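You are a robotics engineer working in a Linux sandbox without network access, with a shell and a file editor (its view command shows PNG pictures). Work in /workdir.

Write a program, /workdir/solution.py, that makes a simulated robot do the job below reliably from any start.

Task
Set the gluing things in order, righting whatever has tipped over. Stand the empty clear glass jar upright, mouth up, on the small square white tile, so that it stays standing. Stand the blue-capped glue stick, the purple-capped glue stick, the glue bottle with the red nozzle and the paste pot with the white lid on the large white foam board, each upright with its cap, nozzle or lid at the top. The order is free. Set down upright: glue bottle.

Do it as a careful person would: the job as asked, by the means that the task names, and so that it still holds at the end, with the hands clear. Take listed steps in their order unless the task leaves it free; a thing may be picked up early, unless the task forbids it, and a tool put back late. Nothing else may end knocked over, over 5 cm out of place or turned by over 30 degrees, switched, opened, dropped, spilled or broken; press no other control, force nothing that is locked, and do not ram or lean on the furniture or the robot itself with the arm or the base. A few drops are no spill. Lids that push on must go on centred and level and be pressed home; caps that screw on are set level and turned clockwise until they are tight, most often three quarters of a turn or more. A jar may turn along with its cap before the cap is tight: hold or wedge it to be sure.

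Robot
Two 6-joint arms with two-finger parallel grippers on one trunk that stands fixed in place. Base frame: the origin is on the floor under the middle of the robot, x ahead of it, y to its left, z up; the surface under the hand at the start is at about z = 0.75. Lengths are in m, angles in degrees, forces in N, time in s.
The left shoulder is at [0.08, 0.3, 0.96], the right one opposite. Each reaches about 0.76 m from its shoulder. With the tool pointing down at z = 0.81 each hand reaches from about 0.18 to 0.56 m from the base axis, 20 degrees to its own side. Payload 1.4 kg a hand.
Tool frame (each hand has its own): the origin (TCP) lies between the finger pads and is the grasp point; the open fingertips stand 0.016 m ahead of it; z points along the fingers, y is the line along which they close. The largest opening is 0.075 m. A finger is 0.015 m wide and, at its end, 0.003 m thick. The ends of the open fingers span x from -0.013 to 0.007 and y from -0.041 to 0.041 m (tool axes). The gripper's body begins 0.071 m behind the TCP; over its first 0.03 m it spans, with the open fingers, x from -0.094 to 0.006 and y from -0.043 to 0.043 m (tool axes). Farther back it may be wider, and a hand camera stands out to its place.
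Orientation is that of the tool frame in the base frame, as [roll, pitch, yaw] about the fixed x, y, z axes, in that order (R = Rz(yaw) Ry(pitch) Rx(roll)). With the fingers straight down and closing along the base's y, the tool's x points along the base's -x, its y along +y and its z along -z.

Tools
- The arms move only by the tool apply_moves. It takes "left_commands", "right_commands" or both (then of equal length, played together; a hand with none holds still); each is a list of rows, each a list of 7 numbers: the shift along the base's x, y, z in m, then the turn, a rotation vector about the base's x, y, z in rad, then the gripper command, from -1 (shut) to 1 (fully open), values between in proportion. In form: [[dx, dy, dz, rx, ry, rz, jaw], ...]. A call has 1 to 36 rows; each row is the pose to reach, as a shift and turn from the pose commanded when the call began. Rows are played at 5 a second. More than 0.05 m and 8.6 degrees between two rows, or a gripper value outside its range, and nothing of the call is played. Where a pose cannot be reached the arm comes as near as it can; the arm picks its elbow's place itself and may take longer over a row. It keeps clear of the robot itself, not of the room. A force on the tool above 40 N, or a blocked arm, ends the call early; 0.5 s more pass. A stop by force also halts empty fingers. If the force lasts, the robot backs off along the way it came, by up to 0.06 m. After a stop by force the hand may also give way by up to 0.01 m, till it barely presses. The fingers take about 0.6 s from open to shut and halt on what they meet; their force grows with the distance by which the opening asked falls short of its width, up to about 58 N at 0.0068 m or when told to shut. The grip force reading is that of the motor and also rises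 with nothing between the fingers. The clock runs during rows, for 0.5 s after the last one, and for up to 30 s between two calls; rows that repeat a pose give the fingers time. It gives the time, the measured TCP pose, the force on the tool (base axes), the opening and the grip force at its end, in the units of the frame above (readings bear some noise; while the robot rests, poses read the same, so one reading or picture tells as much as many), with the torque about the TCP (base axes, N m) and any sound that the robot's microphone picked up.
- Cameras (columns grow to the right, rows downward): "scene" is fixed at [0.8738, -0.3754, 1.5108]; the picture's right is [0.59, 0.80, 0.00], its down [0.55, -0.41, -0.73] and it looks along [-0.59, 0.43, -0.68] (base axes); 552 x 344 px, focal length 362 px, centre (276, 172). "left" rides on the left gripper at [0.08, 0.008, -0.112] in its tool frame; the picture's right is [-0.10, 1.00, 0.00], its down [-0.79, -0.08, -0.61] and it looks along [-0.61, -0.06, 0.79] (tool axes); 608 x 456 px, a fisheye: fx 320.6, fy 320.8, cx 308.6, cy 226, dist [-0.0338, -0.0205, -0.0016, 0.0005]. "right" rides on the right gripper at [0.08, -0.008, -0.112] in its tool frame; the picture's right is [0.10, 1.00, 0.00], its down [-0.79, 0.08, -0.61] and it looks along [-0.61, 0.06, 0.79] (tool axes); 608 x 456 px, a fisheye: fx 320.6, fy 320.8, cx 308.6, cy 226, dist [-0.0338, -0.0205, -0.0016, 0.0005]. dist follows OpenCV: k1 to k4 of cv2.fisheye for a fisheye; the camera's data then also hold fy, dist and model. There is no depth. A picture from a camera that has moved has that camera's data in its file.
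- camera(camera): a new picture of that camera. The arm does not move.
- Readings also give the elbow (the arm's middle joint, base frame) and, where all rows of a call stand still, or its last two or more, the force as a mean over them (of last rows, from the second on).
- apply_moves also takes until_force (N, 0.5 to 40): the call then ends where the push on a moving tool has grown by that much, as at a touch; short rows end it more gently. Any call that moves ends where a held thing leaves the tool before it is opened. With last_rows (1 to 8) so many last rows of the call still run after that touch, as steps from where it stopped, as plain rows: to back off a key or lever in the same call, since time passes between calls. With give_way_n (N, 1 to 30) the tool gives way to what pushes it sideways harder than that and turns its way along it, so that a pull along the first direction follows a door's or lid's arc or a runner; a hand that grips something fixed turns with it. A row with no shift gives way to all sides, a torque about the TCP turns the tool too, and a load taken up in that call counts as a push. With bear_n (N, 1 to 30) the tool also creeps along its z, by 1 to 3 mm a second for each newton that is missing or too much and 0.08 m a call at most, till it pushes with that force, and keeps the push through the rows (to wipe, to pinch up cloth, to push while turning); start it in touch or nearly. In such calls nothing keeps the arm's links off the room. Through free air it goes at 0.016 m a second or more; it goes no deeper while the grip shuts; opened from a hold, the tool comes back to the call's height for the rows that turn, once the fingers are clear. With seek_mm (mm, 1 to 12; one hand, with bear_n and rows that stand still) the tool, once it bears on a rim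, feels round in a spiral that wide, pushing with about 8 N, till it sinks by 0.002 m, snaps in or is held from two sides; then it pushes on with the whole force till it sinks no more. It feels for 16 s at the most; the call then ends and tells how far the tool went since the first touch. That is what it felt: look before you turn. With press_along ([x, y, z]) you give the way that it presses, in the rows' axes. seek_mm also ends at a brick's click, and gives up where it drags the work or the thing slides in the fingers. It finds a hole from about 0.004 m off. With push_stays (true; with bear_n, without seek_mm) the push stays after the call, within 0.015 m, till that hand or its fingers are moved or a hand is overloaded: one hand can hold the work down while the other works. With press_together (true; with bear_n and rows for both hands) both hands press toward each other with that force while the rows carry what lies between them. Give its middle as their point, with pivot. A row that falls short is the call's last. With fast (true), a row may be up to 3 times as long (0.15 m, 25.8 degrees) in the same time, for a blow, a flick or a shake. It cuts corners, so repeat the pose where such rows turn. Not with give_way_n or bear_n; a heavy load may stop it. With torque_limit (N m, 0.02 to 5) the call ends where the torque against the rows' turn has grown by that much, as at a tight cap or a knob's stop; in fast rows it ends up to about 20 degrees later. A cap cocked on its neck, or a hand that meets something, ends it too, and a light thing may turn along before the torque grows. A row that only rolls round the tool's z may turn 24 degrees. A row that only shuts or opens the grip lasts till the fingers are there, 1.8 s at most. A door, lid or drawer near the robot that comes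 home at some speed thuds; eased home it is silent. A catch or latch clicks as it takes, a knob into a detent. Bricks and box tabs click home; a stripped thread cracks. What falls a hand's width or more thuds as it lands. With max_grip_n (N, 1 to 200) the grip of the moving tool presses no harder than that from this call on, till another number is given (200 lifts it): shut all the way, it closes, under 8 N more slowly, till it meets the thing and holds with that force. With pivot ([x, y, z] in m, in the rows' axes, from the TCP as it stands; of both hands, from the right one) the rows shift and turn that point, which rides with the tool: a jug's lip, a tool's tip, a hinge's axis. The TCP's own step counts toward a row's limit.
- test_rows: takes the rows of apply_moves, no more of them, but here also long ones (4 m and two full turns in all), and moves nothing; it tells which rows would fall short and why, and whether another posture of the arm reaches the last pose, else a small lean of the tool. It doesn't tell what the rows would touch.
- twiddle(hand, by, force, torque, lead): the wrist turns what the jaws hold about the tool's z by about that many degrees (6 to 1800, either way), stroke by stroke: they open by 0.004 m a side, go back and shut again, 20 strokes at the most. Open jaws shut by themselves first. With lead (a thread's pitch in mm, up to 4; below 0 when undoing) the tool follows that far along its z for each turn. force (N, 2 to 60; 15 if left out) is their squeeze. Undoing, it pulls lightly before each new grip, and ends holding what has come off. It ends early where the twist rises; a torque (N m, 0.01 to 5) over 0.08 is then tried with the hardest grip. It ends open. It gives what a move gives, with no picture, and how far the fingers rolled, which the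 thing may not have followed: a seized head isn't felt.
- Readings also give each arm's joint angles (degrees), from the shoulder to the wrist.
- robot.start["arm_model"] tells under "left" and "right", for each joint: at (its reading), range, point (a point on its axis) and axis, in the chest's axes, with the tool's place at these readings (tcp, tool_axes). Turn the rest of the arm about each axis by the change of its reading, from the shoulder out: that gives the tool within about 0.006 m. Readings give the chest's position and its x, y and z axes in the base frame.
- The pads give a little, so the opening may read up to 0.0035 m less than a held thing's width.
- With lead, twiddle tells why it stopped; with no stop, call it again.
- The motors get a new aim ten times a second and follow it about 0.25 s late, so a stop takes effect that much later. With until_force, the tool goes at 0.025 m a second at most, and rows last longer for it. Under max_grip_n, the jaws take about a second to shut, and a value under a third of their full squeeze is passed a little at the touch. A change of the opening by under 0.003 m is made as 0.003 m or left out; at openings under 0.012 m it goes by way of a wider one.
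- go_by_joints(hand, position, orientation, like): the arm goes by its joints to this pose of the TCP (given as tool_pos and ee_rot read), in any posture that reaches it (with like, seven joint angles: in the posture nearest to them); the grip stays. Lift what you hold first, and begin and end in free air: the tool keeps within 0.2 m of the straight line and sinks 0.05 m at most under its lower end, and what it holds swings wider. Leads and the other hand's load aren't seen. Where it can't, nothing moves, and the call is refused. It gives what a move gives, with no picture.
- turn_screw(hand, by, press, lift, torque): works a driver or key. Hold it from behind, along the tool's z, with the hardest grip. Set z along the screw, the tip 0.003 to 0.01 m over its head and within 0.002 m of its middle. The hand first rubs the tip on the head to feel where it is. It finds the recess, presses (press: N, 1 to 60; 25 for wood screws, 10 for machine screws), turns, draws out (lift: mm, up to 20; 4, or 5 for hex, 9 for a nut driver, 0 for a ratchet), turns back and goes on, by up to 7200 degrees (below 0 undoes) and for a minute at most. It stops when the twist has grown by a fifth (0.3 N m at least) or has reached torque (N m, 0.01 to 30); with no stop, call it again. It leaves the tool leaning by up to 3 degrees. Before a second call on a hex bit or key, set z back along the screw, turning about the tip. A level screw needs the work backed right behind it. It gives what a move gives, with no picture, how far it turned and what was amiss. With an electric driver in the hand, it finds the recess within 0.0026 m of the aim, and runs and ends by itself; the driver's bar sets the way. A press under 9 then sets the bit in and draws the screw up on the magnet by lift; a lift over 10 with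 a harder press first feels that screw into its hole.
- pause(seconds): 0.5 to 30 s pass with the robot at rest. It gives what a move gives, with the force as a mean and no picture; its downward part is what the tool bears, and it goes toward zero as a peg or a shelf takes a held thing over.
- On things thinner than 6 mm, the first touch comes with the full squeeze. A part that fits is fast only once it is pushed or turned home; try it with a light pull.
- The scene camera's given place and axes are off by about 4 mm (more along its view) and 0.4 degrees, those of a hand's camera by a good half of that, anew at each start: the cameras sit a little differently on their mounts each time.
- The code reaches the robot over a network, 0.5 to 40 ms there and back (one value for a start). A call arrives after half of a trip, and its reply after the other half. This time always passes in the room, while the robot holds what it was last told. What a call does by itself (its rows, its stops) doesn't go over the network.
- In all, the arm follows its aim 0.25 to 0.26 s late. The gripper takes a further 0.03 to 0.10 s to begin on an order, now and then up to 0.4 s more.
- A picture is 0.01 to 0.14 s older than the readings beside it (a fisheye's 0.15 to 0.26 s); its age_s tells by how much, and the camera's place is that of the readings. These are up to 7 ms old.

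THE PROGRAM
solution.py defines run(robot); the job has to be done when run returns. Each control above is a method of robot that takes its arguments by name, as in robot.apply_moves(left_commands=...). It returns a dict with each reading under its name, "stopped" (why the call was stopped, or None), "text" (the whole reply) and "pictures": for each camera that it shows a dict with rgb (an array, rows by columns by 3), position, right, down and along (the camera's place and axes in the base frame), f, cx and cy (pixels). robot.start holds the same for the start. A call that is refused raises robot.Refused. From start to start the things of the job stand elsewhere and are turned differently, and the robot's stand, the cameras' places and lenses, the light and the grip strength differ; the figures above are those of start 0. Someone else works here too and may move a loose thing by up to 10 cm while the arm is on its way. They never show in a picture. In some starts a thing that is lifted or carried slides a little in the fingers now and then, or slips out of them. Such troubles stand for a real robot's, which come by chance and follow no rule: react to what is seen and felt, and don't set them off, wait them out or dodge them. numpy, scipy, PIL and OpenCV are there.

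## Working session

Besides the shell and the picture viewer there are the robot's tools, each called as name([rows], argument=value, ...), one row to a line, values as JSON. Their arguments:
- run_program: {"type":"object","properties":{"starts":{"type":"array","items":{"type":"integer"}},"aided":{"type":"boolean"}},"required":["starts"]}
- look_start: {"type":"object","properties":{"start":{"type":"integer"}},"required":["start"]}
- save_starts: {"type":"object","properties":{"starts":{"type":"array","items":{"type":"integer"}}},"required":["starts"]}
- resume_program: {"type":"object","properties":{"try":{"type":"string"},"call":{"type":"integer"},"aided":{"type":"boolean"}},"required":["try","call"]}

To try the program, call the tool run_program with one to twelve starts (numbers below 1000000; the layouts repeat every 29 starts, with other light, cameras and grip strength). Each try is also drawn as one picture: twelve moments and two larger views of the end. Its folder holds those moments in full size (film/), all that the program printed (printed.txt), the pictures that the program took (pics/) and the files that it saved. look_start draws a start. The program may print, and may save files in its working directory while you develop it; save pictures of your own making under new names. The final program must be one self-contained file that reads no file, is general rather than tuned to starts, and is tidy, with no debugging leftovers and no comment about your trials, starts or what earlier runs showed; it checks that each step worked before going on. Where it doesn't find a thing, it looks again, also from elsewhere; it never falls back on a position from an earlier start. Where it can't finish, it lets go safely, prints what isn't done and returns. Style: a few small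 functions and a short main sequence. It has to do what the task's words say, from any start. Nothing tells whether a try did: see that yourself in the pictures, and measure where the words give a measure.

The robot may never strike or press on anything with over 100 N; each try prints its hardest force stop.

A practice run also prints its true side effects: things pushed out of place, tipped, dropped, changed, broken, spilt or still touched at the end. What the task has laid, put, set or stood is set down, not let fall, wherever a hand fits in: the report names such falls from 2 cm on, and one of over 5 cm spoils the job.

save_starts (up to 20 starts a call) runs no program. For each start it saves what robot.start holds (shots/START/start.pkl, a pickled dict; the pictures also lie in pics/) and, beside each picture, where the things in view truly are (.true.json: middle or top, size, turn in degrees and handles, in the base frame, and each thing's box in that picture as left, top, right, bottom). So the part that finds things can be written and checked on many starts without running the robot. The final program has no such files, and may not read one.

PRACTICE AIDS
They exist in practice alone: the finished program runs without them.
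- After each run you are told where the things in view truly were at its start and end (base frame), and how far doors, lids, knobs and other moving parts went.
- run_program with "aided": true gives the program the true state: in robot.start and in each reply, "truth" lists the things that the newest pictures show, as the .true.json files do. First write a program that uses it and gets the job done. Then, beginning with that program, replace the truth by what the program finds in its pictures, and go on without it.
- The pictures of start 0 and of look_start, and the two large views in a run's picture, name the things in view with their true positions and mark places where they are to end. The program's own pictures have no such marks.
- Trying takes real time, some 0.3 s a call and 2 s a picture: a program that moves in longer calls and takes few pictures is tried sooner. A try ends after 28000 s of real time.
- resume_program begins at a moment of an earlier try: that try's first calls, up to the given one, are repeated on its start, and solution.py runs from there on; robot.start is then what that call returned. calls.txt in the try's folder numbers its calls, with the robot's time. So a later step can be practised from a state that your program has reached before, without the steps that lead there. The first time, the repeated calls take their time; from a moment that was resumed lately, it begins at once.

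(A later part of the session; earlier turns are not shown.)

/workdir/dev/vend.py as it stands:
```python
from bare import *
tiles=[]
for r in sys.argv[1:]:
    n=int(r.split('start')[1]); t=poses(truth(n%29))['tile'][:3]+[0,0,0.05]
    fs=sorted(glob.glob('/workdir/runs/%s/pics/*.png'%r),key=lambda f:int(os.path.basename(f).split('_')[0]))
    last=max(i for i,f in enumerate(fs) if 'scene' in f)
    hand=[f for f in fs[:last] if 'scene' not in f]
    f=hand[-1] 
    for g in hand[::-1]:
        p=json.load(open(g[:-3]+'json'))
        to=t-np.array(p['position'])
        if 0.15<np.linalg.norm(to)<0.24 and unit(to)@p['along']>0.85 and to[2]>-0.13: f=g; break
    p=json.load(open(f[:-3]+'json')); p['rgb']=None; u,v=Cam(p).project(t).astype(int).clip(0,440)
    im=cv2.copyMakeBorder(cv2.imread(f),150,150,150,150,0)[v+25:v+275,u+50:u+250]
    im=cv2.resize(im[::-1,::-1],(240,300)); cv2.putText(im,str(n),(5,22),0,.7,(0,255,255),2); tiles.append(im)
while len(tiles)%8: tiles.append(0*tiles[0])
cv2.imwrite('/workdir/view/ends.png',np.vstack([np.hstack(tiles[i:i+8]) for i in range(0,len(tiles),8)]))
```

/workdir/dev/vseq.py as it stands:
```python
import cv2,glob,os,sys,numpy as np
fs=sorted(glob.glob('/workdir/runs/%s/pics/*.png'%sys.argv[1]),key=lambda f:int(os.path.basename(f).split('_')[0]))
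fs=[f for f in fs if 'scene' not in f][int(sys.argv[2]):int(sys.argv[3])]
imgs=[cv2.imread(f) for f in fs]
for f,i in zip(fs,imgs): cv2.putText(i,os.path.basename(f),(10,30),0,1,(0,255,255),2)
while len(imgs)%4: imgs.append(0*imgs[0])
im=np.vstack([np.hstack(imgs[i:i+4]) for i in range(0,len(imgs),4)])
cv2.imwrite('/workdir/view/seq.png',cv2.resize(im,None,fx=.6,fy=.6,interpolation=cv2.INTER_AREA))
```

run_program(starts=[96,97,98,99,100,102,103,104])

```text
start 96: the program ran to its end; ended at 731 s after 354 calls; force stops 0; side effects: none; picture: runs/038_start96/film.png
truly, at the start (base frame, m): rinsing jar middle [0.491, 0.218, 0.782], turned -89.0 degrees; drip tile middle [0.258, -0.026, 0.753], turned -175.0 degrees; white glue bottle middle [0.438, -0.011, 0.837], turned 86.0 degrees; foam base board top [0.33, -0.203, 0.755], turned -90.0 degrees; glue stick middle [0.48, -0.243, 0.791], turned -90.0 degrees; glue stick middle [0.5, -0.153, 0.791], turned -90.0 degrees; paste pot middle [0.34, -0.003, 0.775], turned -90.0 degrees; glue stick cap middle [0.48, -0.243, 0.822], turned -90.0 degrees; paint pot lid middle [0.38, 0.217, 0.797], turned -90.0 degrees; paint pot middle [0.38, 0.217, 0.775], turned -90.0 degrees; blue glue stick knob middle [0.48, -0.243, 0.756], turned to -0.0 degrees (shut 0.0, open 720.0); foam base board middle [0.33, -0.203, 0.752], turned -90.0 degrees; paper swim ring middle [0.53, -0.285, 0.75], its own corners [[0.519, -0.274, 0.75], [0.519, -0.296, 0.75], [0.541, -0.296, 0.75], [0.541, -0.274, 0.75]], 100% lying open; glue stick cap middle [0.5, -0.153, 0.822], turned -90.0 degrees; paper swim ring middle [0.535, -0.215, 0.75], its own corners [[0.524, -0.204, 0.75], [0.524, -0.226, 0.75], [0.546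, -0.226, 0.75], [0.546, -0.204, 0.75]], 100% lying open; purple glue stick knob middle [0.5, -0.153, 0.756], turned to -0.0 degrees (shut 0.0, open 720.0)
truly, at the end (base frame, m): rinsing jar middle [0.26, -0.028, 0.8], turned 166.0 degrees; drip tile middle [0.258, -0.026, 0.753], turned -175.0 degrees; white glue bottle middle [0.329, -0.132, 0.842], turned 147.0 degrees; foam base board top [0.331, -0.203, 0.755], turned -90.0 degrees; glue stick middle [0.367, -0.279, 0.796], turned -90.0 degrees; glue stick middle [0.369, -0.208, 0.796], turned -90.0 degrees; paste pot middle [0.291, -0.206, 0.78], turned -105.0 degrees; glue stick cap middle [0.367, -0.279, 0.827], turned -90.0 degrees; blue glue stick knob middle [0.367, -0.279, 0.761], turned to 0.1 degrees (shut 0.0, open 720.0); glue stick cap middle [0.369, -0.208, 0.827], turned -90.0 degrees; paste pot lid middle [0.291, -0.206, 0.802], turned -105.0 degrees; paint pot lid middle [0.38, 0.217, 0.797], turned -90.0 degrees; paint pot middle [0.38, 0.217, 0.775], turned -90.0 degrees; purple glue stick knob middle [0.369, -0.208, 0.761], turned to 0.0 degrees (shut 0.0, open 720.0); foam base board middle [0.331, -0.203, 0.752], turned -90.0 degrees
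truly, parts that move: blue glue stick knob turns from 0 (shut) to 720 (open) degrees: -0 at the start, -0 to 0.1 on the way, 0.1 at the end; purple glue stick knob turns from 0 (shut) to 720 (open) degrees: -0 at the start, -0 to -0 on the way, 0 at the end; black binder clip jaw turns from 0 (shut) to 38 (open) degrees: -0 at the start, -0 to -0 on the way, -0 at the end; black binder clip upper wire turns from 0 (shut) to 160 (open) degrees: -0 at the start, -0 to -0 on the way, -0 at the end; black binder clip lower wire turns from 0 (shut) to 160 (open) degrees: -0 at the start, -0 to -0 on the way, -0 at the end; hot glue rod slides from 0 (shut) to 45 (open) mm: 0 at the start, 0 to 0 on the way, 0 at the end
Looking again, since the paste pot is not seen in its place.
All things stand in their places.

start 97: the program ran to its end; ended at 654 s after 332 calls; force stops 0; side effects: none; picture: runs/038_start97/film.png
truly, at the start (base frame, m): rinsing jar middle [0.541, 0.351, 0.782], turned -89.0 degrees; drip tile middle [0.389, 0.256, 0.753], turned 77.0 degrees; white glue bottle middle [0.504, 0.1, 0.837], turned 129.0 degrees; foam base board top [0.38, -0.07, 0.755], turned -90.0 degrees; glue stick middle [0.53, -0.11, 0.791], turned -90.0 degrees; glue stick middle [0.55, -0.02, 0.791], turned -90.0 degrees; paste pot middle [0.39, 0.13, 0.775], turned -90.0 degrees; paper swim ring middle [0.58, -0.285, 0.75], its own corners [[0.569, -0.274, 0.75], [0.569, -0.296, 0.75], [0.591, -0.296, 0.75], [0.591, -0.274, 0.75]], 100% lying open; glue stick cap middle [0.53, -0.11, 0.822], turned -90.0 degrees; paper swim ring middle [0.585, -0.215, 0.75], its own corners [[0.574, -0.204, 0.75], [0.574, -0.226, 0.75], [0.596, -0.226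, 0.75], [0.596, -0.204, 0.75]], 100% lying open; blue glue stick knob middle [0.53, -0.11, 0.756], turned to -0.0 degrees (shut 0.0, open 720.0); foam base board middle [0.38, -0.07, 0.752], turned -90.0 degrees; paint pot lid middle [0.43, 0.35, 0.797], turned -90.0 degrees; wooden parasol stand middle [0.65, -0.245, 0.763], turned -90.0 degrees; paint pot middle [0.43, 0.35, 0.775], turned -90.0 degrees; glue stick cap middle [0.55, -0.02, 0.822], turned -90.0 degrees
truly, at the end (base frame, m): rinsing jar middle [0.389, 0.253, 0.8], turned -30.0 degrees; drip tile middle [0.389, 0.256, 0.753], turned 77.0 degrees; white glue bottle middle [0.382, -0.004, 0.842], turned 22.0 degrees; foam base board top [0.381, -0.07, 0.755], turned -90.0 degrees; glue stick middle [0.417, -0.144, 0.796], turned -149.0 degrees; glue stick middle [0.416, -0.07, 0.796], turned -60.0 degrees; paste pot middle [0.346, -0.083, 0.78], turned -74.0 degrees; paint pot lid middle [0.43, 0.35, 0.797], turned -90.0 degrees; paint pot middle [0.43, 0.35, 0.775], turned -90.0 degrees
truly, parts that move: blue glue stick knob turns from 0 (shut) to 720 (open) degrees: -0 at the start, -0 to -0 on the way, -0 at the end; purple glue stick knob turns from 0 (shut) to 720 (open) degrees: -0 at the start, -0 to -0 on the way, -0 at the end; black binder clip jaw turns from 0 (shut) to 38 (open) degrees: -0 at the start, -0 to -0 on the way, -0 at the end; black binder clip upper wire turns from 0 (shut) to 160 (open) degrees: -0 at the start, -0 to -0 on the way, -0 at the end; black binder clip lower wire turns from 0 (shut) to 160 (open) degrees: -0 at the start, -0 to -0 on the way, -0 at the end
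All things stand in their places.

start 98: the program ran to its end; ended at 637 s after 318 calls; force stops 0; side effects: none; picture: runs/038_start98/film.png
truly, at the start (base frame, m): rinsing jar middle [0.541, 0.208, 0.782], turned -89.0 degrees; drip tile middle [0.321, 0.207, 0.753], turned -159.0 degrees; white glue bottle middle [0.472, -0.001, 0.837], turned 52.0 degrees; foam base board top [0.38, -0.213, 0.755], turned -90.0 degrees; glue stick middle [0.53, -0.253, 0.791], turned -90.0 degrees; glue stick middle [0.55, -0.163, 0.791], turned -90.0 degrees; paste pot middle [0.39, -0.013, 0.775], turned -90.0 degrees; paint pot lid middle [0.43, 0.207, 0.797], turned -90.0 degrees; paint pot middle [0.43, 0.207, 0.775], turned -90.0 degrees; glue stick cap middle [0.53, -0.253, 0.822], turned -90.0 degrees; foam base board middle [0.38, -0.213, 0.752], turned -90.0 degrees; blue glue stick knob middle [0.53, -0.253, 0.756], turned to -0.0 degrees (shut 0.0, open 720.0); glue stick cap middle [0.55, -0.163, 0.822], turned -90.0 degrees; paper swim ring middle [0.58, -0.285, 0.75], its own corners [[0.569, -0.274, 0.75], [0.569, -0.296, 0.75], [0.591, -0.296, 0.75], [0.591, -0.274, 0.75]], 100% lying open; paper swim ring middle [0.585, -0.215, 0.75], its own corners [[0.574, -0.204, 0.75], [0.574, -0.226, 0.75], [0.596, -0.226, 0.75], [0.596, -0.204, 0.75]], 100% lying open; wooden parasol stand middle [0.65, -0.245, 0.763], turned -90.0 degrees
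truly, at the end (base frame, m): rinsing jar middle [0.324, 0.201, 0.8], turned -1.0 degrees; drip tile middle [0.321, 0.207, 0.753], turned -160.0 degrees; white glue bottle middle [0.381, -0.148, 0.842], turned 29.0 degrees; foam base board top [0.381, -0.213, 0.755], turned -90.0 degrees; glue stick middle [0.416, -0.289, 0.796], turned -164.0 degrees; glue stick middle [0.418, -0.216, 0.796], turned -90.0 degrees; paste pot middle [0.347, -0.226, 0.78], turned -120.0 degrees; glue stick cap middle [0.416, -0.289, 0.827], turned -164.0 degrees; blue glue stick knob middle [0.416, -0.289, 0.761], turned to 0.0 degrees (shut 0.0, open 720.0); paste pot lid middle [0.347, -0.226, 0.802], turned -120.0 degrees; glue stick cap middle [0.418, -0.216, 0.827], turned -90.0 degrees; paint pot lid middle [0.43, 0.207, 0.797], turned -90.0 degrees; foam base board middle [0.381, -0.213, 0.752], turned -90.0 degrees; purple glue stick knob middle [0.418, -0.216, 0.761], turned to 0.1 degrees (shut 0.0, open 720.0)
truly, parts that move: blue glue stick knob turns from 0 (shut) to 720 (open) degrees: -0 at the start, -0 to -0 on the way, 0 at the end; hot glue rod slides from 0 (shut) to 45 (open) mm: 0 at the start, 0 to 0 on the way, 0 at the end; purple glue stick knob turns from 0 (shut) to 720 (open) degrees: -0 at the start, -0 to 0.1 on the way, 0.1 at the end; black binder clip jaw turns from 0 (shut) to 38 (open) degrees: -0 at the start, -0 to -0 on the way, -0 at the end; black binder clip upper wire turns from 0 (shut) to 160 (open) degrees: -0 at the start, -0 to -0 on the way, -0 at the end; black binder clip lower wire turns from 0 (shut) to 160 (open) degrees: -0 at the start, -0 to -0 on the way, -0 at the end
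All things stand in their places.

start 99: the program ran to its end; ended at 783 s after 349 calls; force stops 0; side effects: none; picture: runs/038_start99/film.png
truly, at the start (base frame, m): rinsing jar middle [0.541, 0.198, 0.782], turned -89.0 degrees; drip tile middle [0.327, 0.18, 0.753], turned 136.0 degrees; white glue bottle middle [0.467, 0.071, 0.837], turned -169.0 degrees; foam base board top [0.38, -0.223, 0.755], turned -90.0 degrees; glue stick middle [0.53, -0.263, 0.791], turned -90.0 degrees; glue stick middle [0.55, -0.173, 0.791], turned -90.0 degrees; paste pot middle [0.39, -0.023, 0.775], turned -90.0 degrees; paint pot lid middle [0.43, 0.197, 0.797], turned -90.0 degrees; glue stick cap middle [0.53, -0.263, 0.822], turned -90.0 degrees; foam base board middle [0.38, -0.223, 0.752], turned -90.0 degrees; paint pot middle [0.43, 0.197, 0.775], turned -90.0 degrees; blue glue stick knob middle [0.53, -0.263, 0.756], turned to -0.0 degrees (shut 0.0, open 720.0); glue stick cap middle [0.55, -0.173, 0.822], turned -90.0 degrees; paper swim ring middle [0.58, -0.335, 0.75], its own corners [[0.569, -0.324, 0.75], [0.569, -0.346, 0.75], [0.591, -0.346, 0.75], [0.591, -0.324, 0.75]], 100% lying open; paper swim ring middle [0.585, -0.265, 0.75], its own corners [[0.574, -0.254, 0.75], [0.574, -0.276, 0.75], [0.596, -0.276, 0.75], [0.596, -0.254, 0.75]], 100% lying open; purple glue stick knob middle [0.55, -0.173, 0.756], turned to -0.0 degrees (shut 0.0, open 720.0)
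truly, at the end (base frame, m): rinsing jar middle [0.33, 0.177, 0.8], turned -1.0 degrees; drip tile middle [0.327, 0.18, 0.753], turned 136.0 degrees; white glue bottle middle [0.424, -0.152, 0.842], turned -105.0 degrees; foam base board top [0.38, -0.223, 0.755], turned -90.0 degrees; glue stick middle [0.417, -0.298, 0.796], turned -91.0 degrees; glue stick middle [0.421, -0.23, 0.796], turned -120.0 degrees; paste pot middle [0.354, -0.148, 0.78], turned -92.0 degrees; glue stick cap middle [0.417, -0.298, 0.827], turned -91.0 degrees; blue glue stick knob middle [0.417, -0.298, 0.761], turned to 0.1 degrees (shut 0.0, open 720.0); glue stick cap middle [0.421, -0.23, 0.827], turned -120.0 degrees; foam base board middle [0.38, -0.223, 0.752], turned -90.0 degrees; purple glue stick knob middle [0.421, -0.23, 0.761], turned to 0.0 degrees (shut 0.0, open 720.0)
truly, parts that move: blue glue stick knob turns from 0 (shut) to 720 (open) degrees: -0 at the start, -0 to 0.1 on the way, 0.1 at the end; purple glue stick knob turns from 0 (shut) to 720 (open) degrees: -0 at the start, -0 to -0 on the way, 0 at the end; black binder clip jaw turns from 0 (shut) to 38 (open) degrees: -0 at the start, -0 to -0 on the way, -0 at the end; black binder clip upper wire turns from 0 (shut) to 160 (open) degrees: -0 at the start, -0 to -0 on the way, -0 at the end; black binder clip lower wire turns from 0 (shut) to 160 (open) degrees: -0 at the start, -0 to -0 on the way, -0 at the end
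Looking again, since stopped in row 16 (right hand): the held thing left the tool; the commanded pose is now the measured one.
All things stand in their places.

start 100: the program ran to its end; ended at 643 s after 337 calls; force stops 0; side effects: none; picture: runs/038_start100/film.png
truly, at the start (base frame, m): rinsing jar middle [0.591, 0.168, 0.782], turned -89.0 degrees; drip tile middle [0.474, 0.078, 0.753], turned 87.0 degrees; white glue bottle middle [0.549, -0.05, 0.837], turned -112.0 degrees; foam base board top [0.43, -0.253, 0.755], turned -90.0 degrees; glue stick middle [0.58, -0.293, 0.791], turned -90.0 degrees; glue stick middle [0.6, -0.203, 0.791], turned -90.0 degrees; paste pot middle [0.44, -0.053, 0.775], turned -90.0 degrees; foam base board middle [0.43, -0.253, 0.752], turned -90.0 degrees; paint pot lid middle [0.48, 0.167, 0.797], turned -90.0 degrees; glue stick cap middle [0.58, -0.293, 0.822], turned -90.0 degrees; paint pot middle [0.48, 0.167, 0.775], turned -90.0 degrees; blue glue stick knob middle [0.58, -0.293, 0.756], turned to -0.0 degrees (shut 0.0, open 720.0); glue stick cap middle [0.6, -0.203, 0.822], turned -90.0 degrees; purple glue stick knob middle [0.6, -0.203, 0.756], turned to -0.0 degrees (shut 0.0, open 720.0); paste pot lid middle [0.44, -0.053, 0.797], turned -90.0 degrees; paper swim ring middle [0.63, -0.335, 0.75], its own corners [[0.619, -0.324, 0.75], [0.619, -0.346, 0.75], [0.641, -0.346, 0.75], [0.641, -0.324, 0.75]], 100% lying open
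truly, at the end (base frame, m): rinsing jar middle [0.475, 0.082, 0.8], turned -155.0 degrees; drip tile middle [0.474, 0.078, 0.753], turned 87.0 degrees; white glue bottle middle [0.435, -0.193, 0.842], turned -148.0 degrees; foam base board top [0.43, -0.253, 0.755], turned -90.0 degrees; glue stick middle [0.469, -0.327, 0.796], turned -149.0 degrees; glue stick middle [0.468, -0.258, 0.796], turned -135.0 degrees; paste pot middle [0.399, -0.263, 0.78], turned -105.0 degrees; glue stick cap middle [0.469, -0.327, 0.827], turned -149.0 degrees; paste pot lid middle [0.399, -0.263, 0.802], turned -105.0 degrees; blue glue stick knob middle [0.469, -0.327, 0.761], turned to 0.0 degrees (shut 0.0, open 720.0); glue stick cap middle [0.468, -0.258, 0.827], turned -135.0 degrees; foam base board middle [0.43, -0.253, 0.752], turned -90.0 degrees; purple glue stick knob middle [0.468, -0.258, 0.761], turned to -0.0 degrees (shut 0.0, open 720.0)
truly, parts that move: blue glue stick knob turns from 0 (shut) to 720 (open) degrees: -0 at the start, -0 to -0 on the way, 0 at the end; purple glue stick knob turns from 0 (shut) to 720 (open) degrees: -0 at the start, -0 to -0 on the way, -0 at the end; black binder clip jaw turns from 0 (shut) to 38 (open) degrees: -0 at the start, -0 to -0 on the way, -0 at the end; black binder clip upper wire turns from 0 (shut) to 160 (open) degrees: -0 at the start, -0 to -0 on the way, -0 at the end
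All things stand in their places.

start 102: the program ran to its end; ended at 625 s after 328 calls; force stops 0; side effects: none; picture: runs/038_start102/film.png
truly, at the start (base frame, m): rinsing jar middle [0.541, 0.163, 0.782], turned -89.0 degrees; drip tile middle [0.324, 0.17, 0.753], turned 176.0 degrees; white glue bottle middle [0.487, 0.014, 0.837], turned -84.0 degrees; foam base board top [0.38, -0.258, 0.755], turned -90.0 degrees; glue stick middle [0.53, -0.298, 0.791], turned -90.0 degrees; glue stick middle [0.55, -0.208, 0.791], turned -90.0 degrees; paste pot middle [0.39, -0.058, 0.775], turned -90.0 degrees; foam base board middle [0.38, -0.258, 0.752], turned -90.0 degrees; glue stick cap middle [0.53, -0.298, 0.822], turned -90.0 degrees; paint pot lid middle [0.43, 0.162, 0.797], turned -90.0 degrees; blue glue stick knob middle [0.53, -0.298, 0.756], turned to -0.0 degrees (shut 0.0, open 720.0); paint pot middle [0.43, 0.162, 0.775], turned -90.0 degrees; glue stick cap middle [0.55, -0.208, 0.822], turned -90.0 degrees; purple glue stick knob middle [0.55, -0.208, 0.756], turned to -0.0 degrees (shut 0.0, open 720.0); paper swim ring middle [0.58, -0.335, 0.75], its own corners [[0.569, -0.324, 0.75], [0.569, -0.346, 0.75], [0.591, -0.346, 0.75], [0.591, -0.324, 0.75]], 100% lying open; paper swim ring middle [0.585, -0.265, 0.75], its own corners [[0.574, -0.254, 0.75], [0.574, -0.276, 0.75], [0.596, -0.276, 0.75], [0.596, -0.254, 0.75]], 100% lying open
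truly, at the end (base frame, m): rinsing jar middle [0.323, 0.172, 0.8], turned -171.0 degrees; drip tile middle [0.324, 0.17, 0.753], turned 176.0 degrees; white glue bottle middle [0.379, -0.189, 0.842], turned -34.0 degrees; foam base board top [0.381, -0.258, 0.755], turned -90.0 degrees; glue stick middle [0.421, -0.337, 0.796], turned -75.0 degrees; glue stick middle [0.421, -0.257, 0.796], turned -90.0 degrees; paste pot middle [0.35, -0.267, 0.78], turned -78.0 degrees; glue stick cap middle [0.421, -0.337, 0.827], turned -75.0 degrees; paste pot lid middle [0.35, -0.267, 0.802], turned -78.0 degrees; blue glue stick knob middle [0.421, -0.337, 0.761], turned to 0.0 degrees (shut 0.0, open 720.0); glue stick cap middle [0.421, -0.257, 0.827], turned -90.0 degrees; foam base board middle [0.381, -0.258, 0.752], turned -90.0 degrees; purple glue stick knob middle [0.421, -0.257, 0.761], turned to -0.0 degrees (shut 0.0, open 720.0)
truly, parts that move: blue glue stick knob turns from 0 (shut) to 720 (open) degrees: -0 at the start, -0 to -0 on the way, 0 at the end; purple glue stick knob turns from 0 (shut) to 720 (open) degrees: -0 at the start, -0 to -0 on the way, -0 at the end; black binder clip jaw turns from 0 (shut) to 38 (open) degrees: -0 at the start, -0 to -0 on the way, -0 at the end; black binder clip upper wire turns from 0 (shut) to 160 (open) degrees: -0 at the start, -0 to -0 on the way, -0 at the end; black binder clip lower wire turns from 0 (shut) to 160 (open) degrees: -0 at the start, -0 to -0 on the way, -0 at the end
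All things stand in their places.

start 103: the program ran to its end; ended at 668 s after 340 calls; force stops 0; side effects: none; picture: runs/038_start103/film.png
truly, at the start (base frame, m): rinsing jar middle [0.541, 0.155, 0.782], turned -89.0 degrees; drip tile middle [0.368, 0.042, 0.753], turned 35.0 degrees; white glue bottle middle [0.507, -0.033, 0.837], turned 62.0 degrees; foam base board top [0.38, -0.266, 0.755], turned -90.0 degrees; glue stick middle [0.53, -0.306, 0.791], turned -90.0 degrees; glue stick middle [0.55, -0.216, 0.791], turned -90.0 degrees; paste pot middle [0.39, -0.066, 0.775], turned -90.0 degrees; foam base board middle [0.38, -0.266, 0.752], turned -90.0 degrees; glue stick cap middle [0.53, -0.306, 0.822], turned -90.0 degrees; paint pot lid middle [0.43, 0.154, 0.797], turned -90.0 degrees; glue stick cap middle [0.55, -0.216, 0.822], turned -90.0 degrees; blue glue stick knob middle [0.53, -0.306, 0.756], turned to -0.0 degrees (shut 0.0, open 720.0); paint pot middle [0.43, 0.154, 0.775], turned -90.0 degrees; purple glue stick knob middle [0.55, -0.216, 0.756], turned to -0.0 degrees (shut 0.0, open 720.0); paper swim ring middle [0.58, -0.335, 0.75], its own corners [[0.569, -0.324, 0.75], [0.569, -0.346, 0.75], [0.591, -0.346, 0.75], [0.591, -0.324, 0.75]], 100% lying open; paper swim ring middle [0.585, -0.265, 0.75], its own corners [[0.574, -0.254, 0.75], [0.574, -0.276, 0.75], [0.596, -0.276, 0.75], [0.596, -0.254, 0.75]], 100% lying open
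truly, at the end (base frame, m): rinsing jar middle [0.37, 0.047, 0.8], turned -165.0 degrees; drip tile middle [0.368, 0.042, 0.753], turned 35.0 degrees; white glue bottle middle [0.383, -0.201, 0.842], turned 21.0 degrees; foam base board top [0.381, -0.266, 0.755], turned -90.0 degrees; glue stick middle [0.415, -0.339, 0.796], turned -45.0 degrees; glue stick middle [0.42, -0.274, 0.796], turned -105.0 degrees; paste pot middle [0.345, -0.276, 0.78], turned -120.0 degrees; glue stick cap middle [0.415, -0.339, 0.827], turned -45.0 degrees; paste pot lid middle [0.345, -0.276, 0.802], turned -120.0 degrees; blue glue stick knob middle [0.415, -0.339, 0.761], turned to 0.1 degrees (shut 0.0, open 720.0); glue stick cap middle [0.42, -0.274, 0.827], turned -105.0 degrees; foam base board middle [0.381, -0.266, 0.752], turned -90.0 degrees; purple glue stick knob middle [0.42, -0.274, 0.761], turned to 0.0 degrees (shut 0.0, open 720.0)
truly, parts that move: blue glue stick knob turns from 0 (shut) to 720 (open) degrees: -0 at the start, -0 to 0.1 on the way, 0.1 at the end; purple glue stick knob turns from 0 (shut) to 720 (open) degrees: -0 at the start, -0 to -0 on the way, 0 at the end; black binder clip jaw turns from 0 (shut) to 38 (open) degrees: -0 at the start, -0 to -0 on the way, -0 at the end; black binder clip upper wire turns from 0 (shut) to 160 (open) degrees: -0 at the start, -0 to -0 on the way, -0 at the end
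All things stand in their places.

start 104: the program ran to its end; ended at 652 s after 337 calls; force stops 0; side effects: none; picture: runs/038_start104/film.png
truly, at the start (base frame, m): rinsing jar middle [0.591, 0.351, 0.782], turned -89.0 degrees; drip tile middle [0.389, 0.278, 0.753], turned -36.0 degrees; white glue bottle middle [0.546, 0.156, 0.837], turned 98.0 degrees; foam base board top [0.43, -0.07, 0.755], turned -90.0 degrees; glue stick middle [0.58, -0.11, 0.791], turned -90.0 degrees; glue stick middle [0.6, -0.02, 0.791], turned -90.0 degrees; paste pot middle [0.44, 0.13, 0.775], turned -90.0 degrees; paper swim ring middle [0.63, -0.285, 0.75], its own corners [[0.619, -0.274, 0.75], [0.619, -0.296, 0.75], [0.641, -0.296, 0.75], [0.641, -0.274, 0.75]], 100% lying open; foam base board middle [0.43, -0.07, 0.752], turned -90.0 degrees; glue stick cap middle [0.58, -0.11, 0.822], turned -90.0 degrees; paper swim ring middle [0.635, -0.215, 0.75], its own corners [[0.624, -0.204, 0.75], [0.624, -0.226, 0.75], [0.646, -0.226, 0.75], [0.646, -0.204, 0.75]], 100% lying open; blue glue stick knob middle [0.58, -0.11, 0.756], turned to -0.0 degrees (shut 0.0, open 720.0); paint pot lid middle [0.48, 0.35, 0.797], turned -90.0 degrees; paint pot middle [0.48, 0.35, 0.775], turned -90.0 degrees; wooden parasol stand middle [0.7, -0.245, 0.763], turned -90.0 degrees; glue stick cap middle [0.6, -0.02, 0.822], turned -90.0 degrees
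truly, at the end (base frame, m): rinsing jar middle [0.389, 0.278, 0.8], turned -164.0 degrees; drip tile middle [0.389, 0.278, 0.753], turned -36.0 degrees; white glue bottle middle [0.43, 0.0, 0.842], turned 44.0 degrees; glue stick middle [0.472, -0.146, 0.796], turned -135.0 degrees; glue stick middle [0.469, -0.081, 0.796], turned -120.0 degrees; paste pot middle [0.398, -0.084, 0.78], turned -90.0 degrees; paint pot lid middle [0.48, 0.35, 0.797], turned -90.0 degrees; paint pot middle [0.48, 0.35, 0.775], turned -90.0 degrees
truly, parts that move: blue glue stick knob turns from 0 (shut) to 720 (open) degrees: -0 at the start, -0 to -0 on the way, -0 at the end; purple glue stick knob turns from 0 (shut) to 720 (open) degrees: -0 at the start, -0 to -0 on the way, -0 at the end; black binder clip jaw turns from 0 (shut) to 38 (open) degrees: -0 at the start, -0 to -0 on the way, -0 at the end; black binder clip upper wire turns from 0 (shut) to 160 (open) degrees: -0 at the start, -0 to -0 on the way, -0 at the end
All things stand in their places.
```

```bash
cd /workdir/dev; python vend.py $(ls ../runs | grep 038_); grep -n '"board"' p1_geometry.py | head -2; python vseq.py 038_start99 -8 100
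```

```text
30:    "board": [Part(0.005, 0.005, 0.12, 0.12, "white", flat=0.17 / 0.24, power=60)],
48:SUPPORTS = ("board", "tile")
```

View /workdir/view/ends.png

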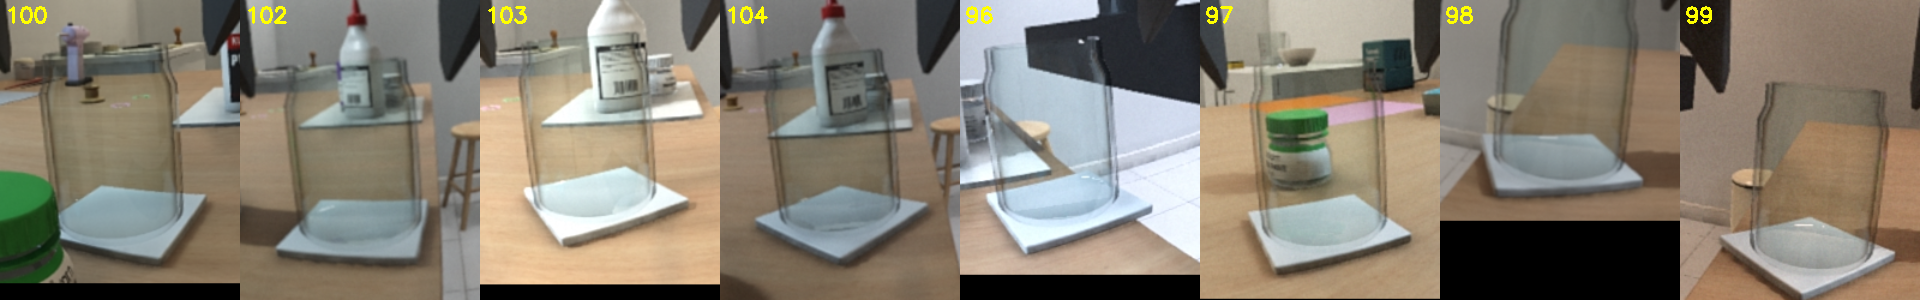

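View /workdir/view/seq.png

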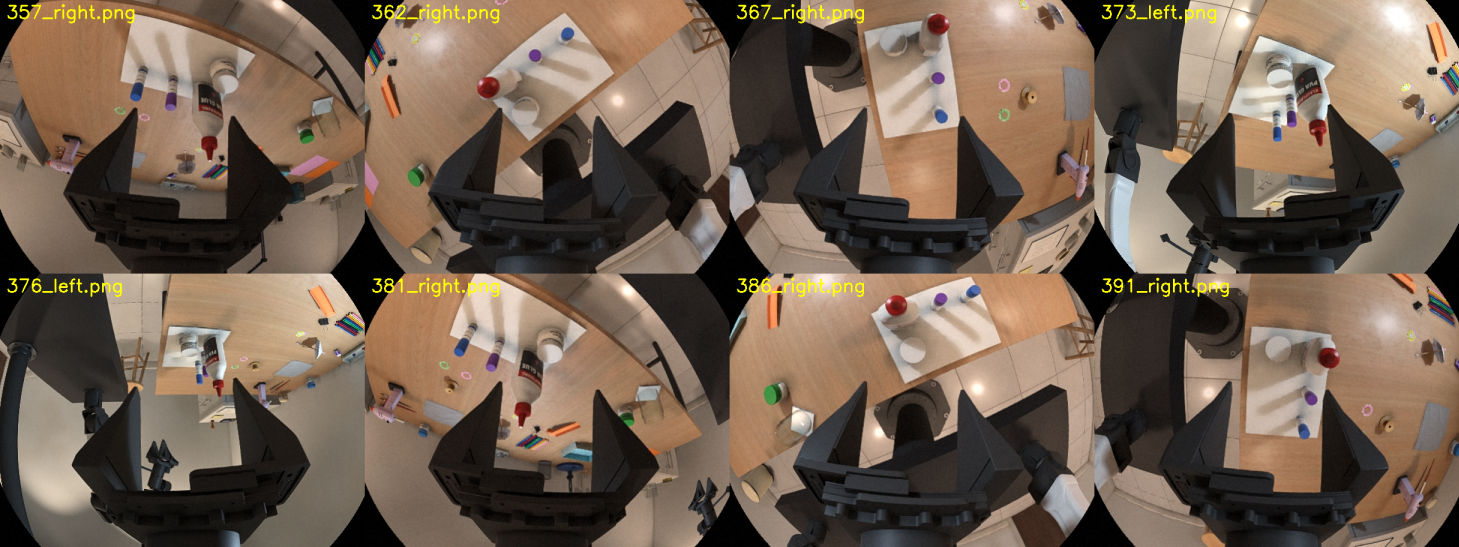

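```bash
cd /workdir/dev; cat > /tmp/ev.py <<'E'
import cv2,glob,os,numpy as np
rows=[]
for run in '037_start88','038_start99','037_start90','038_start96':
    fs=sorted(glob.glob('/workdir/runs/%s/pics/*.png'%run),key=lambda f:int(os.path.basename(f).split('_')[0]))
    sc=[i for i,f in enumerate(fs) if 'scene' in f]; print(run,[os.path.basename(fs[i]) for i in sc])
    k=sc[2]; sel=[fs[k-2],fs[k-1],fs[k],fs[k+1]]
    im=[cv2.resize(cv2.imread(f),(608,456)) for f in sel]
    for f,i in zip(sel,im): cv2.putText(i,run[-2:]+' '+os.path.basename(f),(10,30),0,1,(0,255,255),2)
    rows.append(np.hstack(im))
cv2.imwrite('/workdir/view/seq.png',cv2.resize(np.vstack(rows),None,fx=.7,fy=.7,interpolation=cv2.INTER_AREA))
E
python /tmp/ev.py
```

```text
037_start88 ['000_scene.png', '008_scene.png', '193_scene.png', '396_scene.png']
038_start99 ['000_scene.png', '008_scene.png', '171_scene.png', '339_scene.png']
037_start90 ['000_scene.png', '008_scene.png', '337_scene.png', '361_scene.png']
038_start96 ['000_scene.png', '008_scene.png', '193_scene.png', '359_scene.png']
```

View /workdir/view/seq.png

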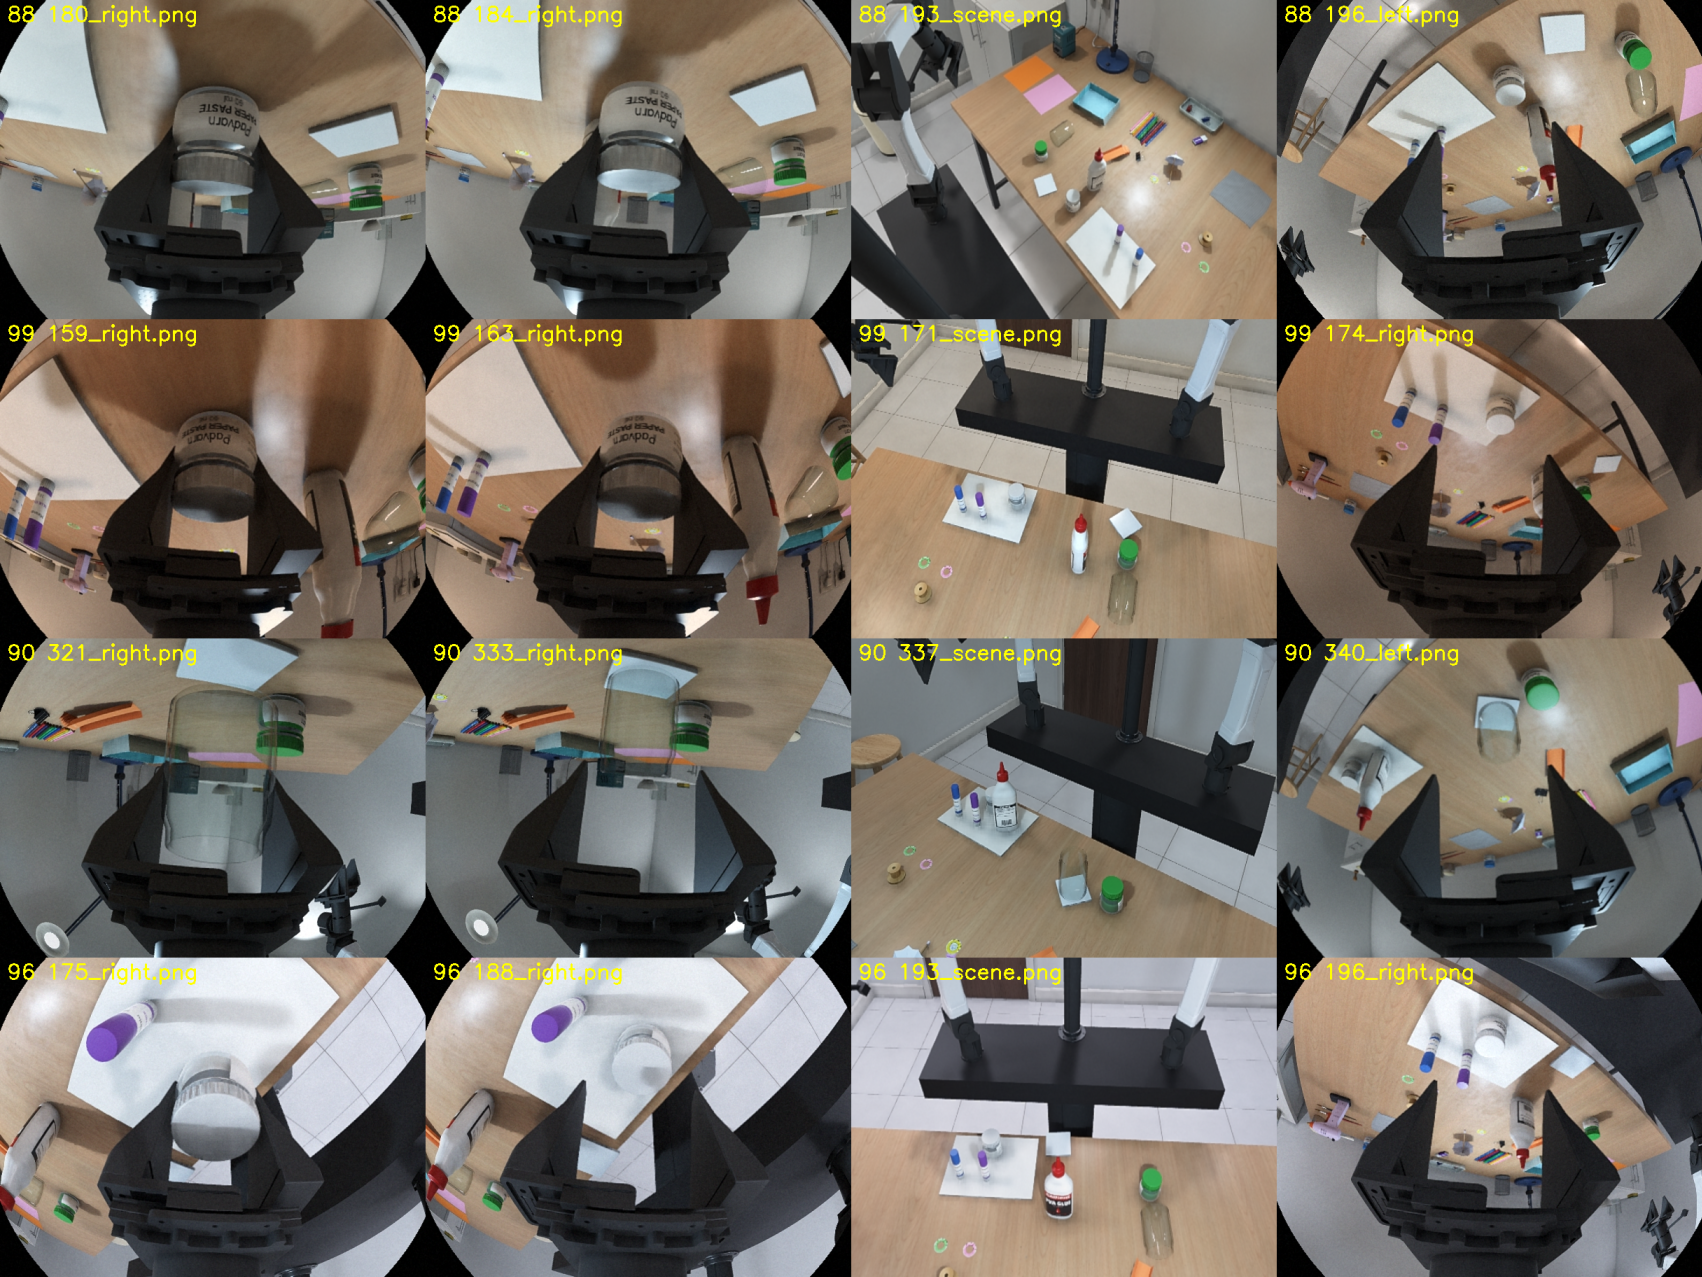

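```bash
cd /workdir; md5sum solution.py runs/037_start88/solution.py runs/038_start104/solution.py; sed -n 1,28p solution.py; echo ----; grep -nEi "trace|truth|open\(|pickle|imwrite|np\.(load|save)|debug|TODO|start [0-9]|trial" solution.py; grep -n "print(" solution.py; awk 'length>125' solution.py | wc -l; python -m pyflakes solution.py 2>&1 | head -3
```

```text
a9f4201955f682f881357ec348f40747  solution.py
a9f4201955f682f881357ec348f40747  runs/037_start88/solution.py
a9f4201955f682f881357ec348f40747  runs/038_start104/solution.py
"""Stand the glass jar on the tile and the four glue things on the foam board.

A pose is (x, y, z, heading, tilt, lean): the frame is turned by tilt about y, by lean about x,
then by heading about z. A thing's origin is the middle of its foot, so tilt 0 is upright.
A hand that points straight down has tilt pi.
"""
from collections import Counter, namedtuple
from contextlib import suppress

import cv2
import numpy as np
from scipy import ndimage
from scipy.spatial.transform import Rotation

TABLE = 0.75
UP = np.array([0.0, 0.0, 1.0])
DEG = np.pi / 180
RNG = np.random.default_rng(0)


class Trouble(Exception):
    """A step did not work as planned."""


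# ---------------------------------------------------------------- things

# A part is a frustum about the thing's z. `rims` tells which of its ends show as edges.
Part = namedtuple("Part", "low high foot head colour rims flat power", defaults=((1, 1), 1, 2))
----
1125:        print(f"The {name} was not found.")
1266:            print(f"Letting go early, since {touch}")
1333:                print(f"Looking again, since {trouble}.")
1346:        print(f"Stopping, since {trouble}.")
1348:    print("Not done: " + ", ".join(left) if left else "All things stand in their places.")
0
python3.13: No module named pyflakes
```

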